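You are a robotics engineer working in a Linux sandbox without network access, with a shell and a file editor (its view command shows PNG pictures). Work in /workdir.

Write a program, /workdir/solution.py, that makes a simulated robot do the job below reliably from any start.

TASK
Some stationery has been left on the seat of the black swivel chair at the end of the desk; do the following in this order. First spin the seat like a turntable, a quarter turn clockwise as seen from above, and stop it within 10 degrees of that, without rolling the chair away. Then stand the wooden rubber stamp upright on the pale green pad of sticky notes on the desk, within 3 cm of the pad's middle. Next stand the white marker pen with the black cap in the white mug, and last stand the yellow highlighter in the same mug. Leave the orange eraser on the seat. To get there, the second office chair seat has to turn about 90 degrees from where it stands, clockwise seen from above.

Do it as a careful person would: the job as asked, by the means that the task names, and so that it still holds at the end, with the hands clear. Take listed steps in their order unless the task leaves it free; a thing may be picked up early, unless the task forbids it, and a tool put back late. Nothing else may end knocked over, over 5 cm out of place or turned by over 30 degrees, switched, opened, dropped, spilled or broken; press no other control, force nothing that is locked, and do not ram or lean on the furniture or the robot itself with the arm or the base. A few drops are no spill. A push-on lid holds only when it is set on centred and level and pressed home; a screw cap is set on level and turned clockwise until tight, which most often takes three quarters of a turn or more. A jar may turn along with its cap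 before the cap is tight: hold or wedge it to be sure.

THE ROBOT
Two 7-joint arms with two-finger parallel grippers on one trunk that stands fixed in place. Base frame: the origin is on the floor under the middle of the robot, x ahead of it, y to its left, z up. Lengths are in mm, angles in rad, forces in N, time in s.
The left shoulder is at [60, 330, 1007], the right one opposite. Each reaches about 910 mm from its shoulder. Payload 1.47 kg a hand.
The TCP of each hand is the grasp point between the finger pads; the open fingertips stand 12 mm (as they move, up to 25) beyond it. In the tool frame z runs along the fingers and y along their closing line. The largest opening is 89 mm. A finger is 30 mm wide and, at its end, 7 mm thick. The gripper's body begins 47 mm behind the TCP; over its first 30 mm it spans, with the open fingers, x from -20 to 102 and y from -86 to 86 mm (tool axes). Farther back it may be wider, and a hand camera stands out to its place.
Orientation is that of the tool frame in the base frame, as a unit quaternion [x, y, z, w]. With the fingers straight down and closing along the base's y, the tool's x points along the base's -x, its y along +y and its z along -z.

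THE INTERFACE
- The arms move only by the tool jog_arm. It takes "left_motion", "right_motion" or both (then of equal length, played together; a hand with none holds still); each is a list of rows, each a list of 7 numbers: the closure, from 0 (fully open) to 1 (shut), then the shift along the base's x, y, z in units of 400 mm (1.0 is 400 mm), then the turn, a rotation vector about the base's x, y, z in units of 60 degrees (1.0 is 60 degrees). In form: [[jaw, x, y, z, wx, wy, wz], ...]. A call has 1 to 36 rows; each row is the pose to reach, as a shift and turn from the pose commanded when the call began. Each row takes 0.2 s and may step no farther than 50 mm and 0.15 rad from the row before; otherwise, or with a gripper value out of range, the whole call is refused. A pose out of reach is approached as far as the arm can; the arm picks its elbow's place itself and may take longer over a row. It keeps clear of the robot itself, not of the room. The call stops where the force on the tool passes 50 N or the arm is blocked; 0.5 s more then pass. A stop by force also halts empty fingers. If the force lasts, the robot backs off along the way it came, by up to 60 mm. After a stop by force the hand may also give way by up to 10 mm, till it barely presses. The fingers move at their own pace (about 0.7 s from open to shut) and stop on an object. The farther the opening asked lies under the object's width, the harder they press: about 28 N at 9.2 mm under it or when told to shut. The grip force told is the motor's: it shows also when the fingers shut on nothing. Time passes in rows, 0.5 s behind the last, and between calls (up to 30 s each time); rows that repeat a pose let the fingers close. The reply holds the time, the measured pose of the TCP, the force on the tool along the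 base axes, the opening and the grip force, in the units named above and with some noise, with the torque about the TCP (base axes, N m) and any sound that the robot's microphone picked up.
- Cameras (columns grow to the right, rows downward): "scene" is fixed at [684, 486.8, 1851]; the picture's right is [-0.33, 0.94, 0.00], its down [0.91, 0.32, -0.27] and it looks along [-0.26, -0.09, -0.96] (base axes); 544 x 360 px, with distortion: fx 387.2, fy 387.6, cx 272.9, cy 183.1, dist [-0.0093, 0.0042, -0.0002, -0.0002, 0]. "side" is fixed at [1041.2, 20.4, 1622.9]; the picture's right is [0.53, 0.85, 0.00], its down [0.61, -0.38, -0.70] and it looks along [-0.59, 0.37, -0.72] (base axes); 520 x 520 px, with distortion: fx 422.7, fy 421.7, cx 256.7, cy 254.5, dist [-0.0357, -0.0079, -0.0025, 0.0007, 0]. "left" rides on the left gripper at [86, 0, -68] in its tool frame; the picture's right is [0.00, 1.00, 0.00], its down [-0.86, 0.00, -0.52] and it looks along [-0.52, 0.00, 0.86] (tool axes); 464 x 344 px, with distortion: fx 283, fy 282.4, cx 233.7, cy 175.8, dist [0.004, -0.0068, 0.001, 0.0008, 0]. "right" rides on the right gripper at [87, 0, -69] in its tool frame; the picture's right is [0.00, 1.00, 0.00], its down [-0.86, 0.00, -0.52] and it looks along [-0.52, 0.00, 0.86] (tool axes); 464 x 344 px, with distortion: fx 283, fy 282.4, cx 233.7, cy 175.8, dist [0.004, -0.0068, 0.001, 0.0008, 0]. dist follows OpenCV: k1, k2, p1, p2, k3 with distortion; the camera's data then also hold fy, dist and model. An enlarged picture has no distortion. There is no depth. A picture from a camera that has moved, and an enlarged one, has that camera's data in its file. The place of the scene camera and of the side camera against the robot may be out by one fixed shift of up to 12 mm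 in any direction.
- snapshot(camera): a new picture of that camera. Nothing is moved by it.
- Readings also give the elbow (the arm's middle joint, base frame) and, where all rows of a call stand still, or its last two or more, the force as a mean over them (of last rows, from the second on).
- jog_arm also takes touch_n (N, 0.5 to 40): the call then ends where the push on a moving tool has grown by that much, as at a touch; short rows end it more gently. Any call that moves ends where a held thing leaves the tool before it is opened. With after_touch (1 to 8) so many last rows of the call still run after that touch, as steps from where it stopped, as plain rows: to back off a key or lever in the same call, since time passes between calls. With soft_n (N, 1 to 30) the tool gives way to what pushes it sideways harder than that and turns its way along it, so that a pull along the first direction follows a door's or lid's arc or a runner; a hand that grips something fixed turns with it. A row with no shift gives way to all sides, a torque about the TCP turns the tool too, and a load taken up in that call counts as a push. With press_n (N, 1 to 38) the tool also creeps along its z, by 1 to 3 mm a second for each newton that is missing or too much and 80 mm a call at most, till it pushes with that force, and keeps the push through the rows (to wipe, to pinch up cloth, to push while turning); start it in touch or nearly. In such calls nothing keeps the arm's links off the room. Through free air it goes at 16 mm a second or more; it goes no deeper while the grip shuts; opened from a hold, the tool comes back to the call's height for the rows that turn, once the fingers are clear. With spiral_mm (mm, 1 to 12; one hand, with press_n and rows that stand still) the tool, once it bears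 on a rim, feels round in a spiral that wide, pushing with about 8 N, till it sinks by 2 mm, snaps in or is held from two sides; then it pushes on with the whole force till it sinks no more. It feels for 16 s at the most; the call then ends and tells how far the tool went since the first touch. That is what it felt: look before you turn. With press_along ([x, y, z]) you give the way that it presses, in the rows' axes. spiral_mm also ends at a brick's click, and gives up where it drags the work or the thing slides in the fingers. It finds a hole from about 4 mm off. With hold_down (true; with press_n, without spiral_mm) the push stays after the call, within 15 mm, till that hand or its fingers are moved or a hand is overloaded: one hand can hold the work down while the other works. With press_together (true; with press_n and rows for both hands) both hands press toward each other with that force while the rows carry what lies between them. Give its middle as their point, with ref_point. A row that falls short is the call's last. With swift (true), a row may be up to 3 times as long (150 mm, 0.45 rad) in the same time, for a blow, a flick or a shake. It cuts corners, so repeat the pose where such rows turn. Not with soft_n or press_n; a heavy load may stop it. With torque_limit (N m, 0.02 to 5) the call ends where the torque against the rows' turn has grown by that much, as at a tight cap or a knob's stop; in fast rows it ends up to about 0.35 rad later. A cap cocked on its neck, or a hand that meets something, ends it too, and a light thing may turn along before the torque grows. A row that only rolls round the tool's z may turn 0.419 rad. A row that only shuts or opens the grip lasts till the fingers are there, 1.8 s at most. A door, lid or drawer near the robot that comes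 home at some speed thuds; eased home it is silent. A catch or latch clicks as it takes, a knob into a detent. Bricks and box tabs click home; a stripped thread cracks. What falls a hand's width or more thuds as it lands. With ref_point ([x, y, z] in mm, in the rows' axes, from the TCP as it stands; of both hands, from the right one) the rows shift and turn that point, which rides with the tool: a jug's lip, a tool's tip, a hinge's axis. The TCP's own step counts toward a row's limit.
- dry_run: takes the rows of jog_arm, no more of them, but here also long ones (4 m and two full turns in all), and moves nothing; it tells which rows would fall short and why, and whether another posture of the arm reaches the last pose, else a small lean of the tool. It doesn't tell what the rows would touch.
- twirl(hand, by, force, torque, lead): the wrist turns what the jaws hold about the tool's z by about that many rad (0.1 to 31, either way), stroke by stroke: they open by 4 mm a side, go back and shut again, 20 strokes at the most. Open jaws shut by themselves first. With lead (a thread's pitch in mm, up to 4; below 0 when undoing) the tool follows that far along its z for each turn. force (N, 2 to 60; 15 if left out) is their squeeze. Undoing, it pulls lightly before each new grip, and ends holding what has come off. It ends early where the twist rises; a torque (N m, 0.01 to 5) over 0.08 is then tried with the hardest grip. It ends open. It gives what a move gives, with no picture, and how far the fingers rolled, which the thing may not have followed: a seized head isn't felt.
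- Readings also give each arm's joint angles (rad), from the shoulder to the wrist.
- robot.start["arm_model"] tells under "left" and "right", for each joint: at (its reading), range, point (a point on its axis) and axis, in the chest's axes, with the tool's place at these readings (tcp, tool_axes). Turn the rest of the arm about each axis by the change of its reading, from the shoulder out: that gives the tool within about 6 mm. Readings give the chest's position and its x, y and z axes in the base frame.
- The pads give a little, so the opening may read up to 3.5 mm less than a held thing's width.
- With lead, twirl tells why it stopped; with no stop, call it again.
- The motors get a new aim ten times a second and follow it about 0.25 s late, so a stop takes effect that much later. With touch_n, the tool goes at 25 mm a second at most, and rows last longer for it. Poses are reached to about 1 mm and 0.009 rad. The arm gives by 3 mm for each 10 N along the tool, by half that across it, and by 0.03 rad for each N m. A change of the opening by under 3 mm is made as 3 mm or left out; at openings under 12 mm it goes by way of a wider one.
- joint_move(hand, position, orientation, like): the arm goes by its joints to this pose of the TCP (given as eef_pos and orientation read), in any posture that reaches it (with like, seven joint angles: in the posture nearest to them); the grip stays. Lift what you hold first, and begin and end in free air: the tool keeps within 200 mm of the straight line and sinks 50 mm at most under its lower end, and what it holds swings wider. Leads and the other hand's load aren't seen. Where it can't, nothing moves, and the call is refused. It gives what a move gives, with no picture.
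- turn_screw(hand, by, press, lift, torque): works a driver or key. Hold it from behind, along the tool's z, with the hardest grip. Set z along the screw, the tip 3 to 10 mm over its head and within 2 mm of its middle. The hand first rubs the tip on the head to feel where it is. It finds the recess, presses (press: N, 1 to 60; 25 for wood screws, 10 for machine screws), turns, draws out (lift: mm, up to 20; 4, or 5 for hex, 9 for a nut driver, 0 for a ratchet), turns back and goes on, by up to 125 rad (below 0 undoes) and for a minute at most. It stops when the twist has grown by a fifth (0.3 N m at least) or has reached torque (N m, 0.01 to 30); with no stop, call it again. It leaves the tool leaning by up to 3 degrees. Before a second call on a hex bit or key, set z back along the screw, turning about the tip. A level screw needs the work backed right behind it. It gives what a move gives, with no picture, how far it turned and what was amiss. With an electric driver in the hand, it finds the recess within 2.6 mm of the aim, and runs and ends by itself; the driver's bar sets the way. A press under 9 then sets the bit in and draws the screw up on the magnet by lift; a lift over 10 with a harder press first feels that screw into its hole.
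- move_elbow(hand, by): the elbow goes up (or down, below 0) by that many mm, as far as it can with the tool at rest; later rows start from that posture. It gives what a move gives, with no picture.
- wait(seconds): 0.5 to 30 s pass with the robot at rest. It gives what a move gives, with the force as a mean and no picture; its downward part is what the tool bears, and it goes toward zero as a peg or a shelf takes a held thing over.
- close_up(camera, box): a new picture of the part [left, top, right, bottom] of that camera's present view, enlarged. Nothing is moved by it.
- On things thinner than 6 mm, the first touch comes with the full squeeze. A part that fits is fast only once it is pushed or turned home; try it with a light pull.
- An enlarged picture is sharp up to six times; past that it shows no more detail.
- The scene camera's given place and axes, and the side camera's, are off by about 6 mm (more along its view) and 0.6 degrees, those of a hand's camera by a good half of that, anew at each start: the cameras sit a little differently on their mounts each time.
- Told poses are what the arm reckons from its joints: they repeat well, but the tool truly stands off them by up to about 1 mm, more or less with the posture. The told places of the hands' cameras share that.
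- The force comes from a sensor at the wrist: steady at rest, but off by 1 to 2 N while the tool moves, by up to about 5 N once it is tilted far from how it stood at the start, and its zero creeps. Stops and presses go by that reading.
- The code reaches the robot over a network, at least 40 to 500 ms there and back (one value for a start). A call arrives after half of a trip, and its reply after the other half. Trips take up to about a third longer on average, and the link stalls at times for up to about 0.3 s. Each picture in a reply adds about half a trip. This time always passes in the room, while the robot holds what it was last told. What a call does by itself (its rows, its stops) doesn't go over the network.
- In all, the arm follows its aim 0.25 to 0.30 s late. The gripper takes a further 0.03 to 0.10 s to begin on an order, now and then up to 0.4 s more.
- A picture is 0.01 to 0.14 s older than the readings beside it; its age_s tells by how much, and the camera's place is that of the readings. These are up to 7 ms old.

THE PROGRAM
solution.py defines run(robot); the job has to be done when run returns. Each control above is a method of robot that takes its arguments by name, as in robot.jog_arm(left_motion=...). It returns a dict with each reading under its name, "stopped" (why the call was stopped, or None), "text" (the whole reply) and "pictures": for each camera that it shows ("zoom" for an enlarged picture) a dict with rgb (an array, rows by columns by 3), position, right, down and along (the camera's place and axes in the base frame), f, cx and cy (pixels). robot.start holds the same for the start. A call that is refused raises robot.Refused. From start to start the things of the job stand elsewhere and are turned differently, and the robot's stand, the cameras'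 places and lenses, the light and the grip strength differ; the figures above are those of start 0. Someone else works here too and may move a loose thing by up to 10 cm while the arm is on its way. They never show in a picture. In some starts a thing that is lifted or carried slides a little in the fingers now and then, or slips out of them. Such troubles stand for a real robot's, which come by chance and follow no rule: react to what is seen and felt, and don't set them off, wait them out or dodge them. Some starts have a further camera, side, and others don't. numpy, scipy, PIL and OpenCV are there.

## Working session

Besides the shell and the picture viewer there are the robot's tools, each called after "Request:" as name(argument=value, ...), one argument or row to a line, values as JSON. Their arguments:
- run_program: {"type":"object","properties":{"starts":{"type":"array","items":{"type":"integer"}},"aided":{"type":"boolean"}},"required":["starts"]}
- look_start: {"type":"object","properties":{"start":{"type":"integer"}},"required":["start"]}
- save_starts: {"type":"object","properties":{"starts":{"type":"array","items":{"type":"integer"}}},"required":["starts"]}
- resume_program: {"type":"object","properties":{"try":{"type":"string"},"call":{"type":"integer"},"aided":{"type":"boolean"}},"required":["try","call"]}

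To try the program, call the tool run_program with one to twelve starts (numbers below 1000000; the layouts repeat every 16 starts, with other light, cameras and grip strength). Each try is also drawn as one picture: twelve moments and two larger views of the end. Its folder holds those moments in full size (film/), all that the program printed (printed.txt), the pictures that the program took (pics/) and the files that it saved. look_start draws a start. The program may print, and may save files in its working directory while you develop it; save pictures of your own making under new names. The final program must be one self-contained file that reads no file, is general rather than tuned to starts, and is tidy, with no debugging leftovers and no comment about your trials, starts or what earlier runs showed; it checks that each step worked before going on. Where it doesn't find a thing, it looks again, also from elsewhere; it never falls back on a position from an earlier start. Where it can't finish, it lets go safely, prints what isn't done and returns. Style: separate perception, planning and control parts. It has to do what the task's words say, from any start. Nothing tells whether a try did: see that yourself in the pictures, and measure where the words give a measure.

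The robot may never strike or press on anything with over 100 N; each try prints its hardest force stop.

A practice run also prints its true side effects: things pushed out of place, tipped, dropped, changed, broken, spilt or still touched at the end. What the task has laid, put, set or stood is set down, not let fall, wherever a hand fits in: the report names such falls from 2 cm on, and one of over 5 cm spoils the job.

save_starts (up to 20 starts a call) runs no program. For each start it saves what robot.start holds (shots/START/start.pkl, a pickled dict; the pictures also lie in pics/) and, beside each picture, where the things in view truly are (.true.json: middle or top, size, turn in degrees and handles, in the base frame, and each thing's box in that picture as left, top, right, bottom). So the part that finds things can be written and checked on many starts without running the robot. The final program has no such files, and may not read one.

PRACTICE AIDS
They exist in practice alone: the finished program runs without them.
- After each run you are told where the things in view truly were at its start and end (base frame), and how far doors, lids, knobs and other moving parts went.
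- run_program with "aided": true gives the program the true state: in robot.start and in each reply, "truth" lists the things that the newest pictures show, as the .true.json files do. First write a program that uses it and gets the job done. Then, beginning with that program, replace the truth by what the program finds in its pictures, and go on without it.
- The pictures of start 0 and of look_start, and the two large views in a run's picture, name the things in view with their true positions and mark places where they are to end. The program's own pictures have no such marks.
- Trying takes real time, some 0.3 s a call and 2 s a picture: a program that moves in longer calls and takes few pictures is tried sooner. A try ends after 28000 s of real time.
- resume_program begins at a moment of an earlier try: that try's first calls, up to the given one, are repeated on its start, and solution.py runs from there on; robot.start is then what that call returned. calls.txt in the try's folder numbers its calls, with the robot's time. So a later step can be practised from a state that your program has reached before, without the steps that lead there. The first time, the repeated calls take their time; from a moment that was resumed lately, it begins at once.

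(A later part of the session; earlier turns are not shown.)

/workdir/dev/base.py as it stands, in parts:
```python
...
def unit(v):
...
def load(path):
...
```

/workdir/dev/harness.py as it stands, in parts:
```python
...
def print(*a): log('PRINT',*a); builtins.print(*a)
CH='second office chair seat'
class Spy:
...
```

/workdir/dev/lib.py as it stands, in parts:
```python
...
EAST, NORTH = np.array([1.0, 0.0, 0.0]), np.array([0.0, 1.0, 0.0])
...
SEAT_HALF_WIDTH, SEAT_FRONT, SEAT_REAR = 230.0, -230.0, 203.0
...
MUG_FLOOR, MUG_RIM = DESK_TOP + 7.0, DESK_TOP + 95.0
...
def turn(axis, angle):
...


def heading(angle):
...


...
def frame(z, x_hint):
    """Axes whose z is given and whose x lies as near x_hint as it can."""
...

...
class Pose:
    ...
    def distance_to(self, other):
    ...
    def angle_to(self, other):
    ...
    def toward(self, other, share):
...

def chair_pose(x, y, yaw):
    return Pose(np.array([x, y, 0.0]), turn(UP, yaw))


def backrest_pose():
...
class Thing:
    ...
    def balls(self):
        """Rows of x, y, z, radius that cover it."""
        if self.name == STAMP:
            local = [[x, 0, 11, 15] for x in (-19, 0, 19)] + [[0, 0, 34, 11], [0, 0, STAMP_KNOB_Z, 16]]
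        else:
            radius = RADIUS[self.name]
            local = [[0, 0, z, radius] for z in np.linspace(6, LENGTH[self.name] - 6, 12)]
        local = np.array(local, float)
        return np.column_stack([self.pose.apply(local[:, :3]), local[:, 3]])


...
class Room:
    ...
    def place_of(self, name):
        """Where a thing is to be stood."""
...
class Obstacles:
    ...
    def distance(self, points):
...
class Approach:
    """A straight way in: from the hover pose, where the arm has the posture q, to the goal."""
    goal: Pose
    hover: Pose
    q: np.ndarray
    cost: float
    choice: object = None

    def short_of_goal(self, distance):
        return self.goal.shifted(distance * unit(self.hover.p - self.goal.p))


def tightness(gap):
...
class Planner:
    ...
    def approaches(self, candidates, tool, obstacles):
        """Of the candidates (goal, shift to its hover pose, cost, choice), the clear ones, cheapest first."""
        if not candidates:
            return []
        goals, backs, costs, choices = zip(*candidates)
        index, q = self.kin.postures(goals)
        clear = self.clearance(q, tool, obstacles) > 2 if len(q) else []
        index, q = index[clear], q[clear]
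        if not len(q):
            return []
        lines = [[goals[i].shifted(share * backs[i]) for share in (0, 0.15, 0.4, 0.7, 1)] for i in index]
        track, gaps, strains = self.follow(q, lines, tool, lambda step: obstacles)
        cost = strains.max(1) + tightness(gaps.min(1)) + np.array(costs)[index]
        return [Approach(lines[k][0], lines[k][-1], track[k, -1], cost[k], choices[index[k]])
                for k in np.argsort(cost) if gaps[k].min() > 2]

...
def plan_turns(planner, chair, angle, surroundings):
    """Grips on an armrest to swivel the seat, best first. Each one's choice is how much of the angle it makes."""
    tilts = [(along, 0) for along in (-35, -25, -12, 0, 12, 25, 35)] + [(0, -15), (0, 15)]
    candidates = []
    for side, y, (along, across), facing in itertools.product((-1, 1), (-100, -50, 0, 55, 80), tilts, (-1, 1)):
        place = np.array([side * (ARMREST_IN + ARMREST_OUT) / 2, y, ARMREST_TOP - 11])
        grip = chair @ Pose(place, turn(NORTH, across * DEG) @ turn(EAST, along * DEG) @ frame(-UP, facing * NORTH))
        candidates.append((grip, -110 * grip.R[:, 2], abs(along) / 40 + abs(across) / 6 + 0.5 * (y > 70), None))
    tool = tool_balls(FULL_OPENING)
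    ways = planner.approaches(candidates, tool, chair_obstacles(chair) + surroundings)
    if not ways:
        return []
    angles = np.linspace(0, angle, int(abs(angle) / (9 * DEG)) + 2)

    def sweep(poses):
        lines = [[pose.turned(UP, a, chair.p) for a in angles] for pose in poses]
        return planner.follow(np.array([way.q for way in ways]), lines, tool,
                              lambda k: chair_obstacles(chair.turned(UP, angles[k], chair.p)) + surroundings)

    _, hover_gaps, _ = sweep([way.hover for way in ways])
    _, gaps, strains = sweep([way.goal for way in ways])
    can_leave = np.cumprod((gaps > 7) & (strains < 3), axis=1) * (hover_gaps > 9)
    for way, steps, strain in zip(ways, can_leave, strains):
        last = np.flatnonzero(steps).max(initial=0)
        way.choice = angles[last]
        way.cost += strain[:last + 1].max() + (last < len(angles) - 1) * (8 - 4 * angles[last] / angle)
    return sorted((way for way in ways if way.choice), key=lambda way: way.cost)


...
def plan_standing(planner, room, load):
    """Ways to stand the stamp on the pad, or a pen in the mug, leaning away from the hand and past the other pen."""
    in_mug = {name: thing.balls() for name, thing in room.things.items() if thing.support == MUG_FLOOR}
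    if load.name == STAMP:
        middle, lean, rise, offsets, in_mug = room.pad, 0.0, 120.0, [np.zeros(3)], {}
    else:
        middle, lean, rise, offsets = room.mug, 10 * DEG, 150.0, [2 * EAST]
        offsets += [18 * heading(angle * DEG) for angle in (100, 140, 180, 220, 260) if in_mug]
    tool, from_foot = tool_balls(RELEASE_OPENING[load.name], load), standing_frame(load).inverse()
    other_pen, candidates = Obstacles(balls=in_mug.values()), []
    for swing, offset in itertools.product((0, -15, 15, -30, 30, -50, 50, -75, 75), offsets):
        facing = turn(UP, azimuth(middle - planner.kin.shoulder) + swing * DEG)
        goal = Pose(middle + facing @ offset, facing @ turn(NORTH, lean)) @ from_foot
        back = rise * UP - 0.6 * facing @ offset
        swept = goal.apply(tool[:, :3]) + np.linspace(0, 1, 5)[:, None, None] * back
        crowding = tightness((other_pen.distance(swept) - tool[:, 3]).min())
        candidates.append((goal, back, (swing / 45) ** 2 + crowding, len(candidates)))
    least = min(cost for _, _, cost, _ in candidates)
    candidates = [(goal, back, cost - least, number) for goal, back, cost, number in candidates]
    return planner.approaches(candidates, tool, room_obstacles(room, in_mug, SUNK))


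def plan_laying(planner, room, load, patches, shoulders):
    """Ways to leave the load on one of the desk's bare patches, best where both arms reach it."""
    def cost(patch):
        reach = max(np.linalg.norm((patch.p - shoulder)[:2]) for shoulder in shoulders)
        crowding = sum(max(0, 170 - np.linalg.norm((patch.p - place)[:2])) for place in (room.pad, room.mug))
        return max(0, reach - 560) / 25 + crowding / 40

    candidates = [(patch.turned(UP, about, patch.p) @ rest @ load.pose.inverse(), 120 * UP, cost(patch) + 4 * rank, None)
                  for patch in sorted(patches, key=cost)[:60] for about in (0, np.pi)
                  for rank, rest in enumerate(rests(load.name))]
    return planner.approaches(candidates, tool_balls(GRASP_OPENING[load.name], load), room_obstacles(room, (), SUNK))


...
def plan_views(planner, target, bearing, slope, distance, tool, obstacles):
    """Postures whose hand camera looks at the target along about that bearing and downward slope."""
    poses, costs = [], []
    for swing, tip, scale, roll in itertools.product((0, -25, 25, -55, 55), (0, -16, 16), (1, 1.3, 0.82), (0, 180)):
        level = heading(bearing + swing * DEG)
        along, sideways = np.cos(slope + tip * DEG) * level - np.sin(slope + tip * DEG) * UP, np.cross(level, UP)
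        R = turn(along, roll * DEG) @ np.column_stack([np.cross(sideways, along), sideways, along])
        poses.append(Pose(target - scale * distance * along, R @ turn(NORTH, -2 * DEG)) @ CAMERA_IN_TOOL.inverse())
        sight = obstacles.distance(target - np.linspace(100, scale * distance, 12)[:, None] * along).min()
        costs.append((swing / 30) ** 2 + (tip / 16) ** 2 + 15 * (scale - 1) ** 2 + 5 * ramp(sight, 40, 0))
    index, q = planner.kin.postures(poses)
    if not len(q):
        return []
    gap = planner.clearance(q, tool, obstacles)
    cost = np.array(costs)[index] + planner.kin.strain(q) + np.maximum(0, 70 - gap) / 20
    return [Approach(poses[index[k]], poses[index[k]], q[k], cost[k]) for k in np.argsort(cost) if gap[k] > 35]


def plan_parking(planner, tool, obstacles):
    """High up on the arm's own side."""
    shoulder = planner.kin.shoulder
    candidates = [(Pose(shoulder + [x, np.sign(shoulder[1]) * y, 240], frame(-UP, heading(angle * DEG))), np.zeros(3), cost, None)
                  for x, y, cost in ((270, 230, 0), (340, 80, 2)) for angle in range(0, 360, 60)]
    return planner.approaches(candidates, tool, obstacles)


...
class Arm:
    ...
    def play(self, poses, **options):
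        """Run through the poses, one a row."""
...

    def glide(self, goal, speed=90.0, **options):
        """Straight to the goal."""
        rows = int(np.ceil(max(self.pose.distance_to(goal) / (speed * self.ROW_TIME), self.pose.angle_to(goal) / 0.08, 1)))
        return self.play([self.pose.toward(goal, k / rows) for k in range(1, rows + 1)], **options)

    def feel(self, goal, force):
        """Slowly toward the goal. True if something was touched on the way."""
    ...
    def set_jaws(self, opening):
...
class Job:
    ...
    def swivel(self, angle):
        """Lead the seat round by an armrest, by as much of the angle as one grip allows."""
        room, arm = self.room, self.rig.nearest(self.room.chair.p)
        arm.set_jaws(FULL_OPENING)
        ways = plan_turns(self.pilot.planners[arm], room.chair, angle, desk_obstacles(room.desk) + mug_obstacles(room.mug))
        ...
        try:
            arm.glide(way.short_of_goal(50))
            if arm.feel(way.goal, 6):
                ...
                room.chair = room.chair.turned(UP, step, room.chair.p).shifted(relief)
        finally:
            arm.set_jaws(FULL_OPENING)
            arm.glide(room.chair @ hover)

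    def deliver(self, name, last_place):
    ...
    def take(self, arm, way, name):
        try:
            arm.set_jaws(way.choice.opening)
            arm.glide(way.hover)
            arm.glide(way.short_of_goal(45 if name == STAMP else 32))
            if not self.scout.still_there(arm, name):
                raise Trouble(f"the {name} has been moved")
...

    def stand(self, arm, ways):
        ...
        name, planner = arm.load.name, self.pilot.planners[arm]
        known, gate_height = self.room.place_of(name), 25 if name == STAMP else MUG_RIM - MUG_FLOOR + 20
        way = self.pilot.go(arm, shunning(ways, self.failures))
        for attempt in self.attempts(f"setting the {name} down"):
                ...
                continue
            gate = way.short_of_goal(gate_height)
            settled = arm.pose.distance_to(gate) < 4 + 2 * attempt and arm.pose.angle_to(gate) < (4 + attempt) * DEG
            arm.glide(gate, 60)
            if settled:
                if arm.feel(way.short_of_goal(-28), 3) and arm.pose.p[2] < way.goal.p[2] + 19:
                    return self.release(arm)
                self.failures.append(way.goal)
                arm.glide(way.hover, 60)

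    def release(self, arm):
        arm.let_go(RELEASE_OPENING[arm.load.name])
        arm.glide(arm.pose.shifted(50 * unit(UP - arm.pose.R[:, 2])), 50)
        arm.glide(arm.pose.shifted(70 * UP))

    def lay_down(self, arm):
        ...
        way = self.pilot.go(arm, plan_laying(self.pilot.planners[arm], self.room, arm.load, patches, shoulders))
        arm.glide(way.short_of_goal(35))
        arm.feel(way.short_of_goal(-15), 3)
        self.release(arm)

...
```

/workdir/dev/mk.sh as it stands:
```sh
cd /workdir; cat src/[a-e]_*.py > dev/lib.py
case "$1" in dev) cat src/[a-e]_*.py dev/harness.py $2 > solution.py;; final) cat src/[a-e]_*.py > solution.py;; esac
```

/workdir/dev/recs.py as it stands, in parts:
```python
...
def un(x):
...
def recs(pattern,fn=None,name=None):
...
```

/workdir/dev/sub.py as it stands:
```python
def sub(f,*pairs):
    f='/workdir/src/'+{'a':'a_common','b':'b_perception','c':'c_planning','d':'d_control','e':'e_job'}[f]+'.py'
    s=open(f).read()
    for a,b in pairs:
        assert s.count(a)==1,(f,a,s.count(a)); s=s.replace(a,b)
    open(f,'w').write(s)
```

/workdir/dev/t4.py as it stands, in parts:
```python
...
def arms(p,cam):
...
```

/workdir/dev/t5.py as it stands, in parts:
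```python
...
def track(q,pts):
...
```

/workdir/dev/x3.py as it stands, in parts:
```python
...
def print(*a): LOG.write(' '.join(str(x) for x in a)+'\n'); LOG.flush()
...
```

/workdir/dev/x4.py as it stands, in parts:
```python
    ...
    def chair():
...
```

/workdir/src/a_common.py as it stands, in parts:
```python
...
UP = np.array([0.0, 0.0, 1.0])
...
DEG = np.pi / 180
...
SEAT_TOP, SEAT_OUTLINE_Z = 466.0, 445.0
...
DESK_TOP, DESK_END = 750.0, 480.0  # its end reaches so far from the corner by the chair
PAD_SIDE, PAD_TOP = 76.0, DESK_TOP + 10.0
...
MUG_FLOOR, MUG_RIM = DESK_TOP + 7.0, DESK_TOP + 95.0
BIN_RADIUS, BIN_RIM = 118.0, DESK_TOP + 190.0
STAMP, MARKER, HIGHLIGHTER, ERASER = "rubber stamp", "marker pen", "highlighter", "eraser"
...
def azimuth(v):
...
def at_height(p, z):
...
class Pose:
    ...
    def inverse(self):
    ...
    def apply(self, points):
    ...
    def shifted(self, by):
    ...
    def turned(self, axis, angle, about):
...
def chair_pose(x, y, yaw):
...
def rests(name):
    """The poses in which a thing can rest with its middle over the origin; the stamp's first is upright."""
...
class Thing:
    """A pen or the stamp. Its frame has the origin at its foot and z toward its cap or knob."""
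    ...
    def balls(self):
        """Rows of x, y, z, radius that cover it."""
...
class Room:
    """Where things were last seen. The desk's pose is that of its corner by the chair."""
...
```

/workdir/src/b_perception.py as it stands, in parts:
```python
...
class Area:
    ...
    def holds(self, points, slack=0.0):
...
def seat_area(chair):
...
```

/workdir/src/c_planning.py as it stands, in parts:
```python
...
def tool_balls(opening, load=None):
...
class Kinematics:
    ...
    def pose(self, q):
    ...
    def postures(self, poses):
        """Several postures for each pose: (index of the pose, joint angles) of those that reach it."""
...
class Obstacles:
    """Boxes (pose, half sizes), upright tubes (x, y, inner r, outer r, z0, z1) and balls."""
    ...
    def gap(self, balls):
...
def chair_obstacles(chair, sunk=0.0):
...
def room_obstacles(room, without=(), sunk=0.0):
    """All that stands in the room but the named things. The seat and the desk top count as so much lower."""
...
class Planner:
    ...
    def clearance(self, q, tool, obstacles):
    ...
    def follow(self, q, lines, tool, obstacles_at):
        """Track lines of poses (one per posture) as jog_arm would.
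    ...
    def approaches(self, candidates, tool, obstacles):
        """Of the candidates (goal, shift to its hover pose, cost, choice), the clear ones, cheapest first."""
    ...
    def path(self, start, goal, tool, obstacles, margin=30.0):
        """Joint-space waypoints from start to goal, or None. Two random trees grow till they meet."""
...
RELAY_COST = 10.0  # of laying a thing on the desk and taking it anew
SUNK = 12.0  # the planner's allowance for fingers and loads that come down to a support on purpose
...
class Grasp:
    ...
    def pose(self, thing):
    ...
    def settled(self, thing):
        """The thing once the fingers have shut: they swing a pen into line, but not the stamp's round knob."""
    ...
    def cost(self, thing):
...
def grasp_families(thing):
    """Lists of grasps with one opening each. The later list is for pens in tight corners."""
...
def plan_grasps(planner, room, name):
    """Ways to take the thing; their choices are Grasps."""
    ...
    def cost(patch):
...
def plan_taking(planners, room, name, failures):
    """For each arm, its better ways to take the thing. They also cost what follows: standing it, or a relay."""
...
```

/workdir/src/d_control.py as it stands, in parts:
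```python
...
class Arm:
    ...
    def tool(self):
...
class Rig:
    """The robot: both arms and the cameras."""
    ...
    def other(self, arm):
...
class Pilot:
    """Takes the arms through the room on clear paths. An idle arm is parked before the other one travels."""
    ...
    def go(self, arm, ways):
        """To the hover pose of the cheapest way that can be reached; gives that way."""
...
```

View /tmp/a.png

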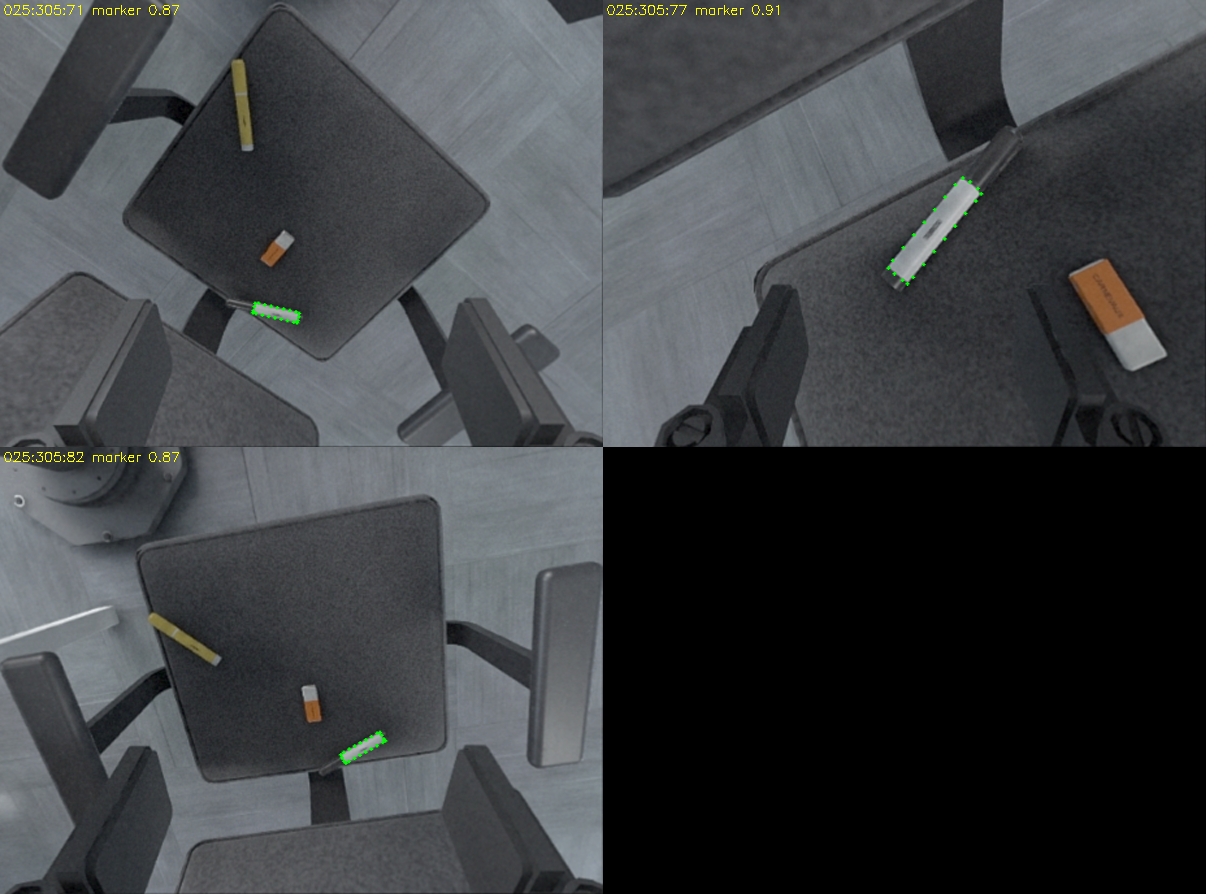

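```bash
cd /workdir && cat > dev/t26.py <<'EOF'
import sys,time,pickle; sys.path.insert(0,'dev')
from recs import *
st=pickle.load(open('shots/1/start.pkl','rb'))
class R0: start=st
rig=Rig(R0)
for n in (71,77,82):
    things={}
    for r in recs('025_start305','find_resting'):
        if r['n']<=n and r['result'] is not None and r['name']!=STAMP: things[r['name']]=un(r['result'])
    ch=[un(r['result']) for r in recs('025_start305','find_chair') if r['n']<=n][-1]
    corner=at_height(ch.p+[-266,-383,0],DESK_TOP)
    room=Room(chair=ch,desk=Pose(corner),bin=at_height(ch.p+[275,-654,0],BIN_RIM),pad=np.array([347,-170,PAD_TOP]),mug=np.array([591,-162,MUG_FLOOR]),things=things)
    pilot=Pilot(rig,room); t=things[MARKER]
    print(n,'local',ch.inverse().apply([t.pose.p,t.pose.p+135*t.axis]).round(), 'eraser',ch.inverse().apply(things[ERASER].middle))
    for fam in grasp_families(t):
        goals=[g.pose(t) for g in fam]
        ways=pilot.planners[rig.arms[0]].approaches([(go,120*unit(UP-go.R[:,2]),g.cost(t),g) for g,go in zip(fam,goals)],tool_balls(fam[0].opening),room_obstacles(room,{MARKER},SUNK))
        seen=set()
        for w in ways:
            g=w.choice
            if id(g) in seen: continue
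            seen.add(id(g))
            b=g.settled(t).balls()
            print('  ',g.by_foot,g.slant,round(g.closing/DEG),round(g.roll/DEG),'cost %.1f'%w.cost,'chair gap %.0f'%chair_obstacles(ch,24).gap(b),'eraser gap %.0f'%Obstacles(balls=[things[ERASER].balls()]).gap(b))
            if len(seen)>7: break
EOF
python3 dev/t26.py; python3 - <<'EOF'
import json,glob,numpy as np
for s in range(16):
    T={}
    for f in glob.glob('/workdir/shots/%d/pics/*.true.json'%s):
        d=json.load(open(f)); d=d['things'] if isinstance(d,dict) and 'things' in d else d
        for t in d: T[t['name']]=t
    p=np.array(T['second office chair seat']['pivot'][:2])
    print(s,p,[(n[:3],*(np.array(T[n]['centre'][:2])-p).astype(int).tolist(),int(T[n]['yaw'])) for n in ('rubber stamp','marker pen','highlighter','eraser') if n in T])
print(T['second office chair seat'])
EOF
```

```text
71 local [[-118.  132.  475.]
 [   4.  192.  475.]] eraser [  0.5  58.  475. ]
   True 60 18 0 cost 5.0 chair gap -3 eraser gap 93
   True 70 18 -12 cost 6.3 chair gap -2 eraser gap 93
   True 60 18 -12 cost 7.1 chair gap -2 eraser gap 94
   True 70 18 0 cost 7.4 chair gap -3 eraser gap 93
   True 80 18 -12 cost 9.0 chair gap -1 eraser gap 92
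   True -55 18 -12 cost 9.5 chair gap -2 eraser gap 94
   True -55 18 0 cost 11.2 chair gap -3 eraser gap 93
   True 70 40 0 cost 7.4 chair gap 4 eraser gap 89
   True 60 40 0 cost 7.6 chair gap 6 eraser gap 90
   True 70 40 -12 cost 9.3 chair gap 5 eraser gap 88
   True 60 40 12 cost 10.2 chair gap 7 eraser gap 92
   True 60 40 -12 cost 10.3 chair gap 7 eraser gap 89
   True -45 40 0 cost 11.0 chair gap 9 eraser gap 92
   True -55 40 -12 cost 14.2 chair gap 8 eraser gap 90
   True -45 40 -12 cost 14.4 chair gap 11 eraser gap 93
77 local [[-114.  132.  475.]
 [   7.  190.  475.]] eraser [  2.7  57.5 475. ]
   True 60 18 0 cost 4.7 chair gap -1 eraser gap 93
   True 70 18 -12 cost 6.3 chair gap 0 eraser gap 93
   True 60 18 -12 cost 7.1 chair gap -0 eraser gap 93
   True 70 18 0 cost 7.3 chair gap -1 eraser gap 93
   True 80 18 -12 cost 8.8 chair gap 1 eraser gap 92
   True -55 18 -12 cost 9.5 chair gap -0 eraser gap 94
   True -55 18 0 cost 10.5 chair gap -1 eraser gap 93
   True 70 40 0 cost 7.1 chair gap 0 eraser gap 90
   True 60 40 0 cost 7.6 chair gap 2 eraser gap 90
   True 70 40 -12 cost 9.3 chair gap 1 eraser gap 89
   True 60 40 12 cost 10.2 chair gap 2 eraser gap 92
   True 60 40 -12 cost 10.3 chair gap 3 eraser gap 90
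   True -45 40 0 cost 11.0 chair gap 5 eraser gap 92
   True 80 40 -12 cost 13.6 chair gap -1 eraser gap 87
   True -55 40 -12 cost 13.6 chair gap 4 eraser gap 91
82 local [[-116.  133.  475.]
 [   7.  190.  475.]] eraser [  1.3  57.5 475. ]
   True 60 18 0 cost 5.1 chair gap -1 eraser gap 93
   True 70 18 -12 cost 6.3 chair gap -0 eraser gap 93
   True 60 18 -12 cost 7.1 chair gap -0 eraser gap 94
   True 70 18 0 cost 8.5 chair gap -1 eraser gap 93
   True -55 18 -12 cost 9.5 chair gap -0 eraser gap 94
   True 80 18 -12 cost 9.7 chair gap 0 eraser gap 92
   True -55 18 0 cost 11.1 chair gap -1 eraser gap 93
   True 70 40 0 cost 7.3 chair gap 0 eraser gap 90
   True 60 40 0 cost 7.6 chair gap 2 eraser gap 91
   True 70 40 -12 cost 9.3 chair gap 1 eraser gap 89
   True 60 40 12 cost 10.2 chair gap 3 eraser gap 93
   True 60 40 -12 cost 10.3 chair gap 3 eraser gap 90
   True -45 40 0 cost 11.0 chair gap 5 eraser gap 93
   True -55 40 -12 cost 13.8 chair gap 4 eraser gap 91
   True 80 40 -12 cost 14.1 chair gap -1 eraser gap 88
0 [500. 450.] [('rub', 163, -11, -90), ('mar', -144, -36, -136), ('hig', -125, -188, -118)]
1 [500. 450.] [('rub', -114, 30, -90), ('mar', -55, 163, 25), ('hig', 177, -81, -46)]
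2 [600. 250.] [('rub', -21, -29, -90), ('mar', -116, -35, -114), ('hig', 142, -135, 19)]
3 [500. 450.] [('rub', 35, -18, -90), ('mar', -85, -59, -121), ('hig', -197, -53, 121)]
4 [500. 400.] [('rub', -59, -122, -90), ('mar', 118, 38, -17), ('hig', 24, -146, 64)]
5 [500. 450.] [('rub', 168, -14, -90), ('mar', -116, 131, -25), ('hig', 122, -75, -88)]
6 [500. 450.] [('rub', 198, 7, -90), ('mar', 35, -108, 99), ('hig', 149, -181, 63)]
7 [500. 450.] [('rub', 54, -135, -90), ('mar', -115, -108, 97), ('hig', 120, 48, 48)]
8 [500. 450.] [('rub', -39, -89, -90), ('mar', -131, 157, 153), ('hig', -132, -5, -124)]
9 [500. 450.] [('rub', 195, 102, -90), ('mar', -137, -85, -79), ('hig', -69, 53, -53)]
10 [500. 450.] [('rub', -121, -25, -90), ('mar', -25, -39, -40), ('hig', 183, -93, -63)]
11 [500. 400.] [('rub', -27, -166, -90), ('mar', -90, -94, 84), ('hig', -171, -56, -126)]
12 [500. 450.] [('rub', 59, -159, -90), ('mar', -163, 21, 98), ('hig', 176, -115, 91)]
13 [600. 250.] [('rub', 161, -2, -90), ('mar', -53, -126, -79), ('hig', 102, 87, 102)]
14 [600. 250.] [('rub', 43, 75, -90), ('mar', -92, -187, 40), ('hig', 186, -148, 5)]
15 [500. 450.] [('rub', 120, 0, -90), ('mar', -108, 53, -45), ('hig', 63, -143, 116)]
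{'name': 'second office chair seat', 'centre': [500.0, 550.0, 591.0], 'handles': [[500.0, 709.0, 1009.0]], 'moves': 'turns', 'axis': [0.0, 0.0, 1.0], 'pivot': [500.0, 450.0, 360.0], 'now': 90.0, 'shut_open': [0.0, 90.0], 'box': [208, 16, 471, 310]}
```

```bash
cd /workdir && python3 - <<'EOF'
import sys; sys.path.insert(0,'dev')
from sub import sub
sub('c',('''    thing, ways = room.things[name], []
    for grasps in grasp_families(thing):
        if not ways or ways[0].cost > RELAY_COST:
            neighbours = room_obstacles(room, {name}, 2 * SUNK)
            grasps = [each for each in grasps if name == STAMP or not each.closing or neighbours.gap(each.settled(thing).balls()) > 10]
''','''    thing, ways = room.things[name], []
    neighbours = Obstacles(balls=[other.balls() for other in room.things.values() if other is not thing])
    for grasps in grasp_families(thing):
        if not ways or ways[0].cost > RELAY_COST:
            grasps = [each for each in grasps if not each.disturbs(thing, neighbours)]
'''),('''    def load(self, thing):
''','''    def disturbs(self, thing, neighbours):
        """Whether that swing would sweep the pen into one of its neighbours."""
        if thing.name == STAMP or not self.closing:
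            return False
        swung = self.settled(thing).balls()
        return neighbours.gap(np.concatenate([swung, (swung + thing.balls()) / 2])) < 4

    def load(self, thing):
'''))
EOF
sh dev/mk.sh dev
cat > dev/stress3.py <<'EOF'
# random seat layouts: stress3.py a b [ymax]
import sys,time,pickle; sys.path.insert(0,'dev')
from recs import *
st=pickle.load(open('shots/0/start.pkl','rb'))
class R0: start=st
rig=Rig(R0)
def layout(seed,ymax=175):
    rng=np.random.default_rng(seed); piv=[(500,450),(500,450),(500,400),(600,250)][seed%4]
    ch=chair_pose(*piv,-np.pi/2); corner=at_height(ch.p+[-266,-383,0],DESK_TOP)
    room=Room(chair=ch,desk=Pose(corner),bin=at_height(ch.p+[275,-654,0],BIN_RIM))
    while True:
        room.pad=at_height(corner+[rng.uniform(80,240),rng.uniform(-330,-40),0],PAD_TOP); room.mug=at_height(corner+[rng.uniform(150,400),rng.uniform(-290,-40),0],MUG_FLOOR)
        if np.linalg.norm(room.pad-room.mug)>120: break
    for name in (STAMP,MARKER,HIGHLIGHTER,ERASER):
        while True:
            c=at_height(ch.apply([rng.uniform(-205,205),rng.uniform(-200,ymax),0]),SEAT_TOP)
            t=Thing(name,rests(name)[0].shifted(c).turned(UP,rng.uniform(0,6.28),c))
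            if seat_area(ch).holds(t.balls()[:,:3],20).all() and all(Obstacles(balls=[o.balls()]).gap(t.balls())>20 for o in room.things.values()): break
        room.things[name]=t
    return room
if __name__=='__main__':
  n=0;costs=[]
  for seed in range(int(sys.argv[1]),int(sys.argv[2])):
    room=layout(seed,float(sys.argv[3]) if len(sys.argv)>3 else 175); pilot=Pilot(rig,room)
    for name in (STAMP,MARKER,HIGHLIGHTER):
        t=room.things[name]; t0=time.time()
        plans=plan_taking(pilot.planners,room,name,[])
        w=min([p[0] for p in plans.values()],key=lambda w:w.cost) if plans else None
        costs.append(w.cost if w else 99)
        if w is None or w.cost>9:
            near=min((Obstacles(balls=[o.balls()]).gap(t.balls()),o.name[:3]) for o in room.things.values() if o is not t and o.support==SEAT_TOP)
            print(seed,name[:3],room.chair.p[1],room.chair.inverse().apply(t.middle)[:2].round(),'%d'%((azimuth(t.axis)/DEG+90)%180),'near %d %s'%near,'NONE' if w is None else '%.0f%s %s'%(w.cost,'W'*(w.choice.opening>60),w.choice.slant),'%.1fs'%(time.time()-t0),flush=True)
        room.things.pop(name)
  c=np.array(costs); print('n',len(c),'none',(c==99).sum(),'>9',(c>9).sum())
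EOF
(OMP_NUM_THREADS=1 OPENBLAS_NUM_THREADS=1 timeout 560 python3 dev/stress3.py 0 70 > /tmp/s1 2>&1 &  OMP_NUM_THREADS=1 OPENBLAS_NUM_THREADS=1 timeout 560 python3 dev/stress3.py 70 140 > /tmp/s2 2>&1; wait); cat /tmp/s1 /tmp/s2
```

```text
4 mar 450.0 [-133.  127.] 105 near 211 era 10 80 0.7s
4 hig 450.0 [165. -21.] 64 near 131 era 10 80 0.8s
6 rub 400.0 [-201.  167.] 90 near 244 era NONE 0.2s
7 mar 250.0 [132.  99.] 78 near 130 era 10 80 0.7s
7 hig 250.0 [-81. -96.] 1 near 41 era 10 60 0.9s
11 mar 250.0 [-54.  -8.] 148 near 33 era 10 90 0.8s
12 mar 450.0 [-158.  136.] 38 near 33 hig 13 90 0.4s
12 hig 450.0 [-13. 148.] 3 near 67 era 16 -55 0.6s
15 mar 250.0 [-63. -29.] 81 near 170 hig 10 90 0.9s
15 hig 250.0 [115. 116.] 109 near 227 era 11 80 0.6s
20 hig 450.0 [-183.  103.] 22 near 118 era 12 90 0.6s
28 hig 450.0 [-175.  161.] 33 near 118 era 18W 80 0.6s
31 mar 250.0 [-133.  167.] 18 near 41 hig 16W 70 0.6s
31 hig 250.0 [ 37. 169.] 163 near 217 era 21W 60 0.6s
37 mar 450.0 [  82. -108.] 136 near 71 hig 10 80 1.0s
37 hig 450.0 [ 3. 36.] 53 near 147 era 10 90 0.9s
40 mar 450.0 [-66.  26.] 172 near 32 era 10 90 0.9s
40 hig 450.0 [-159. -159.] 139 near 195 era 10 90 0.8s
41 mar 450.0 [195. 148.] 111 near 133 era 12 90 0.6s
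47 mar 250.0 [147.  -8.] 154 near 148 hig 10 90 1.0s
47 hig 250.0 [-78.  68.] 54 near 190 era 11 90 1.8s
51 hig 250.0 [-40. 172.] 166 near 121 era 24 -45 1.0s
53 mar 450.0 [ 79. 174.] 6 near 231 hig 27W -45 0.6s
61 rub 450.0 [-27. 174.] 90 near 76 mar NONE 0.3s
67 hig 250.0 [145. 163.] 168 near 251 era NONE 0.5s
n 210 none 3 >9 25
77 hig 450.0 [152. 167.] 164 near 206 era NONE 0.5s
78 hig 400.0 [ 86. 126.] 174 near 111 era 10 -70 0.7s
79 rub 250.0 [-169. -153.] 90 near 50 mar 10 20 0.5s
79 mar 250.0 [ -51. -161.] 133 near 152 hig 10 90 1.0s
79 hig 250.0 [ 5. 32.] 130 near 140 era 11 90 0.7s
91 hig 250.0 [-126.  114.] 48 near 117 era 12 100 0.5s
93 mar 450.0 [144. 151.] 175 near 185 hig 25W -45 0.6s
102 mar 400.0 [ 27. 172.] 177 near 228 hig NONE 0.6s
113 rub 450.0 [-17. 175.] 90 near 101 hig NONE 0.2s
115 hig 250.0 [145. 131.] 145 near 308 era 15 90 1.4s
117 mar 450.0 [164. 117.] 149 near 223 hig 20W 90 0.8s
119 mar 250.0 [-198.   10.] 81 near 51 hig 14 100 0.8s
119 hig 250.0 [-150.  130.] 161 near 159 era 13 80 0.7s
123 mar 250.0 [-105.  109.] 166 near 170 hig 11 80 0.8s
123 hig 250.0 [-110. -138.] 89 near 121 era 10 90 1.0s
131 mar 250.0 [32. 38.] 47 near 101 hig 11 90 0.8s
131 hig 250.0 [-152.   28.] 115 near 319 era 11 90 0.8s
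139 rub 250.0 [152.  85.] 90 near 160 hig 10 20 0.5s
139 mar 250.0 [-154. -150.] 86 near 167 era 10 90 1.0s
n 210 none 3 >9 19
```

```bash
cd /workdir && cat > dev/t27.py <<'EOF'
import sys; sys.path.insert(0,'dev')
from stress3 import *
for seed in (61,113,6):
    room=layout(seed); pilot=Pilot(rig,room); t=room.things[STAMP]; pl=pilot.planners[rig.arms[0]]
    ob=room_obstacles(room,{STAMP},SUNK); tool=tool_balls(60)
    out=[]
    for g in grasp_families(t)[0]:
        P=g.pose(t); gap=ob.gap(np.column_stack([P.apply(tool[:,:3]),tool[:,3]]))
        if gap>-5:
            i,q=pl.kin.postures([P]); out.append((g.slant,round(g.closing/DEG),round(gap),len(q),np.round(pl.clearance(q,tool,ob)) if len(q) else None))
    print(seed,out)
print(pl.kin.limits, pl.kin.points-pl.kin.tool.p)
EOF
python3 dev/t27.py
```

```text
61 [(-35, 80, 8, 6, array([8., 8., 8., 8., 8., 8.])), (-35, 100, 8, 6, array([8., 8., 8., 8., 8., 8.])), (-50, 60, 0, 3, array([-0., -0., -0.])), (-50, 80, 20, 6, array([20., 20., 20., 20., 20., 20.])), (-50, 100, 20, 6, array([20., 20., 20., 20., 20., 20.])), (-50, 120, 0, 6, array([-0., -0., -0., -0., -0., -0.]))]
113 [(-35, 80, 8, 6, array([8., 8., 8., 8., 8., 8.])), (-35, 100, 8, 6, array([8., 8., 8., 8., 8., 8.])), (-50, 60, -1, 6, array([-1., -1., -1., -1., -1., -1.])), (-50, 80, 16, 6, array([16., 16., 16., 16., 16., 16.])), (-50, 100, 11, 6, array([11., 11., 11., 11., 11., 11.])), (-50, 120, -1, 6, array([-1., -1., -1., -1., -1., -1.]))]
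6 [(50, 280, 1, 6, array([  1., -30.,   1., -27.,   1., -28.])), (50, 300, 0, 6, array([0., 0., 0., 0., 0., 0.])), (50, 320, -4, 6, array([-4., -4., -4., -4., -4., -4.])), (-35, 100, 6, 6, array([-19.,   6., -12.,   6., -22.,   6.])), (-50, 0, 8, 0, None), (-50, 100, 15, 6, array([-38.,  15., -35.,  15., -36.,  15.])), (-50, 120, 5, 6, array([5., 5., 5., 5., 5., 5.])), (-50, 140, -4, 6, array([-4., -4., -4., -4., -4., -4.]))]
[[-3.1  3.1]
 [-0.9  2.1]
 [-3.1  3.1]
 [-0.1  3.2]
 [-3.1  3.1]
 [-1.3  3.1]
 [-3.1  3.1]] [[-384.8 -158.9 -194.1]
 [-384.8 -158.9 -194.1]
 [-411.4 -177.7   97.1]
 [-363.6 -156.7  102.8]
 [ -69.3  -30.4  246.9]
 [ -69.3  -30.4  246.9]
 [   0.2   -0.   149.8]]
```

```bash
cd /workdir && cat > dev/t27.py <<'EOF'
import sys; sys.path.insert(0,'dev')
from stress3 import *
for seed in (61,):
    room=layout(seed); pilot=Pilot(rig,room); t=room.things[STAMP]; pl=pilot.planners[rig.arms[0]]
    ob=room_obstacles(room,{STAMP},SUNK); tool=tool_balls(60)
    for g in grasp_families(t)[0]:
        if g.slant in(-35,-50) and round(g.closing/DEG)==80:
            P=g.pose(t); i,q=pl.kin.postures([P]); back=120*unit(UP-P.R[:,2])
            tr,gaps,st=pl.follow(q,[[P.shifted(s*back) for s in (0,.15,.4,.7,1)]]*len(q),tool,lambda s:ob)
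            print(g.slant,P.R[:,2],back,gaps,st.max(1))
    print(len(plan_grasps(pl,room,STAMP)))
EOF
python3 dev/t27.py
```

```text
-35 [ 0.6 -0.1 -0.8] [-35.5   6.3 114.4] [[ 8.2  7.  -0.9  4.  17.8]
 [ 8.2  7.  -0.9  4.  17.8]
 [ 8.2  7.  -0.9  4.  17.8]
 [ 8.2  7.  -0.9  4.  17.8]
 [ 8.2  7.  -0.9  4.  17.8]
 [ 8.2  7.  -0.9  4.  17.8]] [0.4 0.3 0.4 0.5 0.4 0.1]
-50 [ 0.8 -0.1 -0.6] [-49.9   8.8 108.8] [[20.3 12.2  0.5 13.8 31.8]
 [20.3 12.2  0.5 13.8 31.8]
 [20.3 12.2  0.5 13.8 31.8]
 [20.3 12.2  0.5 13.8 31.8]
 [20.3 12.2  0.5 13.8 31.8]
 [20.3 12.2  0.5 13.8 31.8]] [1.2 2.1 1.3 0.7 1.1 1.6]
0
```

```bash
cd /workdir && mkdir -p my/bak1 && cp src/*.py my/bak1/ && python3 - <<'EOF'
import sys; sys.path.insert(0,'dev')
from sub import sub
sub('c',
('''    """A straight way in: from the hover pose, where the arm has the posture q, to the goal."""
    goal: Pose
    hover: Pose
''','''    """A way in: from the hover pose, where the arm has the posture q, by the gate to the goal."""
    goal: Pose
    gate: Pose
    hover: Pose
'''),
('''    def short_of_goal(self, distance):
        return self.goal.shifted(distance * unit(self.hover.p - self.goal.p))

''','''    def past_goal(self, distance):
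        return self.goal.shifted(distance * unit(self.goal.p - self.gate.p))


def route(to_gate, to_hover):
    """Shifts from a goal along its way out, the last three of them from the gate to the hover pose."""
    return np.concatenate([np.linspace(0, to_gate, 4), np.linspace(to_gate, to_hover, 3)[1:]])


def straight(to_hover, gate):
    return route(gate * unit(to_hover), to_hover)


def swept(balls, shifts):
    return np.concatenate([balls + [*shift, 0] for shift in shifts])

'''),
('''        """Of the candidates (goal, shift to its hover pose, cost, choice), the clear ones, cheapest first."""
        if not candidates:
            return []
        goals, backs, costs, choices = zip(*candidates)
''','''        """Of the candidates (goal, route, cost, choice), the clear ones, cheapest first."""
        if not candidates:
            return []
        goals, routes, costs, choices = zip(*candidates)
'''),
('''        lines = [[goals[i].shifted(share * backs[i]) for share in (0, 0.15, 0.4, 0.7, 1)] for i in index]
''','''        lines = [[goals[i].shifted(shift) for shift in routes[i]] for i in index]
'''),
('''Approach(lines[k][0], lines[k][-1], track[k, -1]''','''Approach(lines[k][0], lines[k][-3], lines[k][-1], track[k, -1]'''),
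('''(grip, -110 * grip.R[:, 2], abs''','''(grip, straight(-110 * grip.R[:, 2], 50), abs'''),
('''    thing, ways = room.things[name], []
    neighbours = Obstacles(balls=[other.balls() for other in room.things.values() if other is not thing])
    for grasps in grasp_families(thing):
        if not ways or ways[0].cost > RELAY_COST:
            grasps = [each for each in grasps if not each.disturbs(thing, neighbours)]
            goals = [each.pose(thing) for each in grasps]
            candidates = [(goal, 120 * unit(UP - goal.R[:, 2]), each.cost(thing), each) for each, goal in zip(grasps, goals)]
            if candidates:
                ways += planner.approaches(candidates, tool_balls(grasps[0].opening), room_obstacles(room, {name}, SUNK))
    return sorted(ways, key=lambda way: way.cost)
''','''    thing, ways = room.things[name], []
    obstacles, gate = room_obstacles(room, {name}, SUNK), 45.0 if name == STAMP else 32.0
    neighbours = Obstacles(balls=[other.balls() for other in room.things.values() if other is not thing])
    inward = unit(at_height(room.chair.apply([0, SEAT_FRONT, 0]) - thing.middle, 0)) * (thing.support == SEAT_TOP)

    def candidate(grasp):
        """With the better way out for hand and load: straight, or bent away from under the back and the armrests."""
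        goal = grasp.pose(thing)
        hand, load, along = moved(tool_balls(grasp.opening), goal), grasp.settled(thing).balls(), -goal.R[:, 2]
        outs = [(0.0, straight(120 * unit(UP + along), gate)), (0.5, route(gate * along, gate * along + 65 * UP + 70 * inward))]
        gaps = [min(obstacles.gap(swept(hand, out[1:])), obstacles.gap(swept(load, out[-2:]))) for _, out in outs]
        cost, out = min(((extra + tightness(gap) / 2, out) for (extra, out), gap in zip(outs, gaps)), key=lambda pair: pair[0])
        return (goal, out, grasp.cost(thing) + cost, grasp) if max(gaps) > 2 else None

    for grasps in grasp_families(thing):
        if not ways or ways[0].cost > RELAY_COST:
            candidates = [candidate(each) for each in grasps if not each.disturbs(thing, neighbours)]
            ways += planner.approaches(list(filter(None, candidates)), tool_balls(grasps[0].opening), obstacles)
    return sorted(ways, key=lambda way: way.cost)
'''),
('''        middle, lean, rise, offsets, in_mug = room.pad, 0.0, 120.0, [np.zeros(3)], {}
    else:
        middle, lean, rise, offsets = room.mug, 10 * DEG, 150.0, [2 * EAST]
''','''        middle, lean, gate, rise, offsets, in_mug = room.pad, 0.0, 25.0, 120.0, [np.zeros(3)], {}
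    else:
        middle, lean, gate, rise, offsets = room.mug, 10 * DEG, MUG_RIM - MUG_FLOOR + 20, 150.0, [2 * EAST]
'''),
('''        back = rise * UP - 0.6 * facing @ offset
        swept = goal.apply(tool[:, :3]) + np.linspace(0, 1, 5)[:, None, None] * back
        crowding = tightness((other_pen.distance(swept) - tool[:, 3]).min())
        candidates.append((goal, back, (swing / 45) ** 2 + crowding, len(candidates)))
    least = min(cost for _, _, cost, _ in candidates)
    candidates = [(goal, back, cost - least, number) for goal, back, cost, number in candidates]
''','''        out = straight(rise * UP - 0.6 * facing @ offset, gate)
        crowding = tightness(other_pen.gap(swept(moved(tool, goal), out)))
        candidates.append((goal, out, (swing / 45) ** 2 + crowding, len(candidates)))
    least = min(cost for _, _, cost, _ in candidates)
    candidates = [(goal, out, cost - least, number) for goal, out, cost, number in candidates]
'''),
('''load.pose.inverse(), 120 * UP, cost(patch)''','''load.pose.inverse(), straight(120 * UP, 35), cost(patch)'''),
('''Approach(poses[index[k]], poses[index[k]], q[k], cost[k])''','''Approach(*3 * [poses[index[k]]], q[k], cost[k])'''),
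('''heading(angle * DEG))), np.zeros(3), cost, None)''','''heading(angle * DEG))), straight(UP, 1), cost, None)'''),
)
sub('a',('''def chair_pose(x, y, yaw):
    return Pose(np.array([x, y, 0.0]), turn(UP, yaw))

''','''def moved(balls, pose):
    """Balls, as rows of x, y, z and radius, taken from the pose's frame into the base frame."""
    return np.column_stack([pose.apply(balls[:, :3]), balls[:, 3]])

'''),
('''        """Rows of x, y, z, radius that cover it."""
''','''        """Balls that cover it."""
'''),
('''        local = np.array(local, float)
        return np.column_stack([self.pose.apply(local[:, :3]), local[:, 3]])
''','''        return moved(np.array(local, float), self.pose)
'''))
sub('d',('''    def glide(self, goal, speed=90.0, **options):
        """Straight to the goal."""
        rows = int(np.ceil(max(self.pose.distance_to(goal) / (speed * self.ROW_TIME), self.pose.angle_to(goal) / 0.08, 1)))
        return self.play([self.pose.toward(goal, k / rows) for k in range(1, rows + 1)], **options)
''','''    def glide(self, *goals, speed=90.0, **options):
        """Straight to one goal after the other."""
        poses = []
        for start, goal in zip((self.pose, *goals), goals):
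            rows = int(np.ceil(max(start.distance_to(goal) / (speed * self.ROW_TIME), start.angle_to(goal) / 0.08, 1)))
            poses += [start.toward(goal, k / rows) for k in range(1, rows + 1)]
        return self.play(poses, **options)
'''))
sub('e',('arm.glide(way.short_of_goal(50))','arm.glide(way.gate)'),
('''            arm.set_jaws(way.choice.opening)
            arm.glide(way.hover)
            arm.glide(way.short_of_goal(45 if name == STAMP else 32))
''','''            arm.set_jaws(way.choice.opening)
            arm.glide(way.hover, way.gate)
'''),
('''        finally:
            arm.glide(way.hover)

    def stand''','''        finally:
            arm.glide(way.gate, way.hover)

    def stand'''),
('''        known, gate_height = self.room.place_of(name), 25 if name == STAMP else MUG_RIM - MUG_FLOOR + 20
''','''        known = self.room.place_of(name)
'''),
('''            gate = way.short_of_goal(gate_height)
            settled = arm.pose.distance_to(gate) < 4 + 2 * attempt and arm.pose.angle_to(gate) < (4 + attempt) * DEG
            arm.glide(gate, 60)
            if settled:
                if arm.feel(way.short_of_goal(-28), 3)''','''            settled = arm.pose.distance_to(way.gate) < 4 + 2 * attempt and arm.pose.angle_to(way.gate) < (4 + attempt) * DEG
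            arm.glide(way.gate, speed=60)
            if settled:
                if arm.feel(way.past_goal(28), 3)'''),
('arm.glide(way.hover, 60)','arm.glide(way.hover, speed=60)'),
('unit(UP - arm.pose.R[:, 2])), 50)','unit(UP - arm.pose.R[:, 2])), speed=50)'),
('''        arm.glide(way.short_of_goal(35))
        arm.feel(way.short_of_goal(-15), 3)''','''        arm.glide(way.gate)
        arm.feel(way.past_goal(15), 3)'''))
EOF
grep -n "chair_pose\|short_of_goal" src/*.py
cat >> dev/mk.sh <<'EOF'
printf '\ndef chair_pose(x, y, yaw):\n    return Pose(np.array([x, y, 0.0]), turn(UP, yaw))\n' >> dev/lib.py
EOF
sed -i "s/^CH='second office chair seat'/CH='second office chair seat'\ndef chair_pose(x, y, yaw): return Pose(np.array([x, y, 0.0]), turn(UP, yaw))/" dev/harness.py
sh dev/mk.sh dev
(OMP_NUM_THREADS=1 OPENBLAS_NUM_THREADS=1 timeout 560 python3 dev/stress3.py 0 70 > /tmp/s1 2>&1 &  OMP_NUM_THREADS=1 OPENBLAS_NUM_THREADS=1 timeout 560 python3 dev/stress3.py 70 140 > /tmp/s2 2>&1; wait); cat /tmp/s1 /tmp/s2
```

```text
4 mar 450.0 [-133.  127.] 105 near 211 era 11 80 1.7s
4 hig 450.0 [165. -21.] 64 near 131 era 10 80 2.0s
7 mar 250.0 [132.  99.] 78 near 130 era 10 80 1.5s
7 hig 250.0 [-81. -96.] 1 near 41 era 10 60 1.7s
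11 mar 250.0 [-54.  -8.] 148 near 33 era 10 90 1.7s
12 mar 450.0 [-158.  136.] 38 near 33 hig 11 90 1.1s
12 hig 450.0 [-13. 148.] 3 near 67 era 15 -55 1.3s
14 hig 400.0 [-111.   44.] 79 near 20 era 10 60 1.3s
15 mar 250.0 [-63. -29.] 81 near 170 hig 10 90 1.6s
15 hig 250.0 [115. 116.] 109 near 227 era 11 80 1.3s
20 hig 450.0 [-183.  103.] 22 near 118 era 12 90 1.1s
28 hig 450.0 [-175.  161.] 33 near 118 era 21W 80 1.0s
31 mar 250.0 [-133.  167.] 18 near 41 hig 16W 60 1.2s
31 hig 250.0 [ 37. 169.] 163 near 217 era 16 60 1.1s
37 mar 450.0 [  82. -108.] 136 near 71 hig 10 80 1.4s
37 hig 450.0 [ 3. 36.] 53 near 147 era 10 90 1.4s
40 mar 450.0 [-66.  26.] 172 near 32 era 10 90 1.3s
40 hig 450.0 [-159. -159.] 139 near 195 era 10 90 1.3s
47 mar 250.0 [147.  -8.] 154 near 148 hig 10 90 3.2s
47 hig 250.0 [-78.  68.] 54 near 190 era 11 90 2.4s
51 hig 250.0 [-40. 172.] 166 near 121 era 20 -55 1.4s
53 mar 450.0 [ 79. 174.] 6 near 231 hig 25W -45 1.3s
67 hig 250.0 [145. 163.] 168 near 251 era NONE 1.0s
n 210 none 1 >9 23
77 hig 450.0 [152. 167.] 164 near 206 era NONE 1.2s
78 hig 400.0 [ 86. 126.] 174 near 111 era 10 -70 1.4s
79 rub 250.0 [-169. -153.] 90 near 50 mar 10 20 1.1s
79 mar 250.0 [ -51. -161.] 133 near 152 hig 10 90 1.9s
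79 hig 250.0 [ 5. 32.] 130 near 140 era 11 90 1.5s
91 hig 250.0 [-126.  114.] 48 near 117 era 11 90 1.0s
93 mar 450.0 [144. 151.] 175 near 185 hig 22W -45 1.1s
102 mar 400.0 [ 27. 172.] 177 near 228 hig 27W -45 1.1s
115 hig 250.0 [145. 131.] 145 near 308 era 14 90 1.0s
117 mar 450.0 [164. 117.] 149 near 223 hig 13W 80 1.7s
119 mar 250.0 [-198.   10.] 81 near 51 hig 14 80 1.5s
119 hig 250.0 [-150.  130.] 161 near 159 era 13 80 1.2s
123 mar 250.0 [-105.  109.] 166 near 170 hig 11 80 1.6s
123 hig 250.0 [-110. -138.] 89 near 121 era 10 90 3.0s
131 mar 250.0 [32. 38.] 47 near 101 hig 11 90 1.5s
131 hig 250.0 [-152.   28.] 115 near 319 era 11 90 1.3s
139 rub 250.0 [152.  85.] 90 near 160 hig 10 20 1.8s
139 mar 250.0 [-154. -150.] 86 near 167 era 10 90 2.2s
n 210 none 1 >9 18
```

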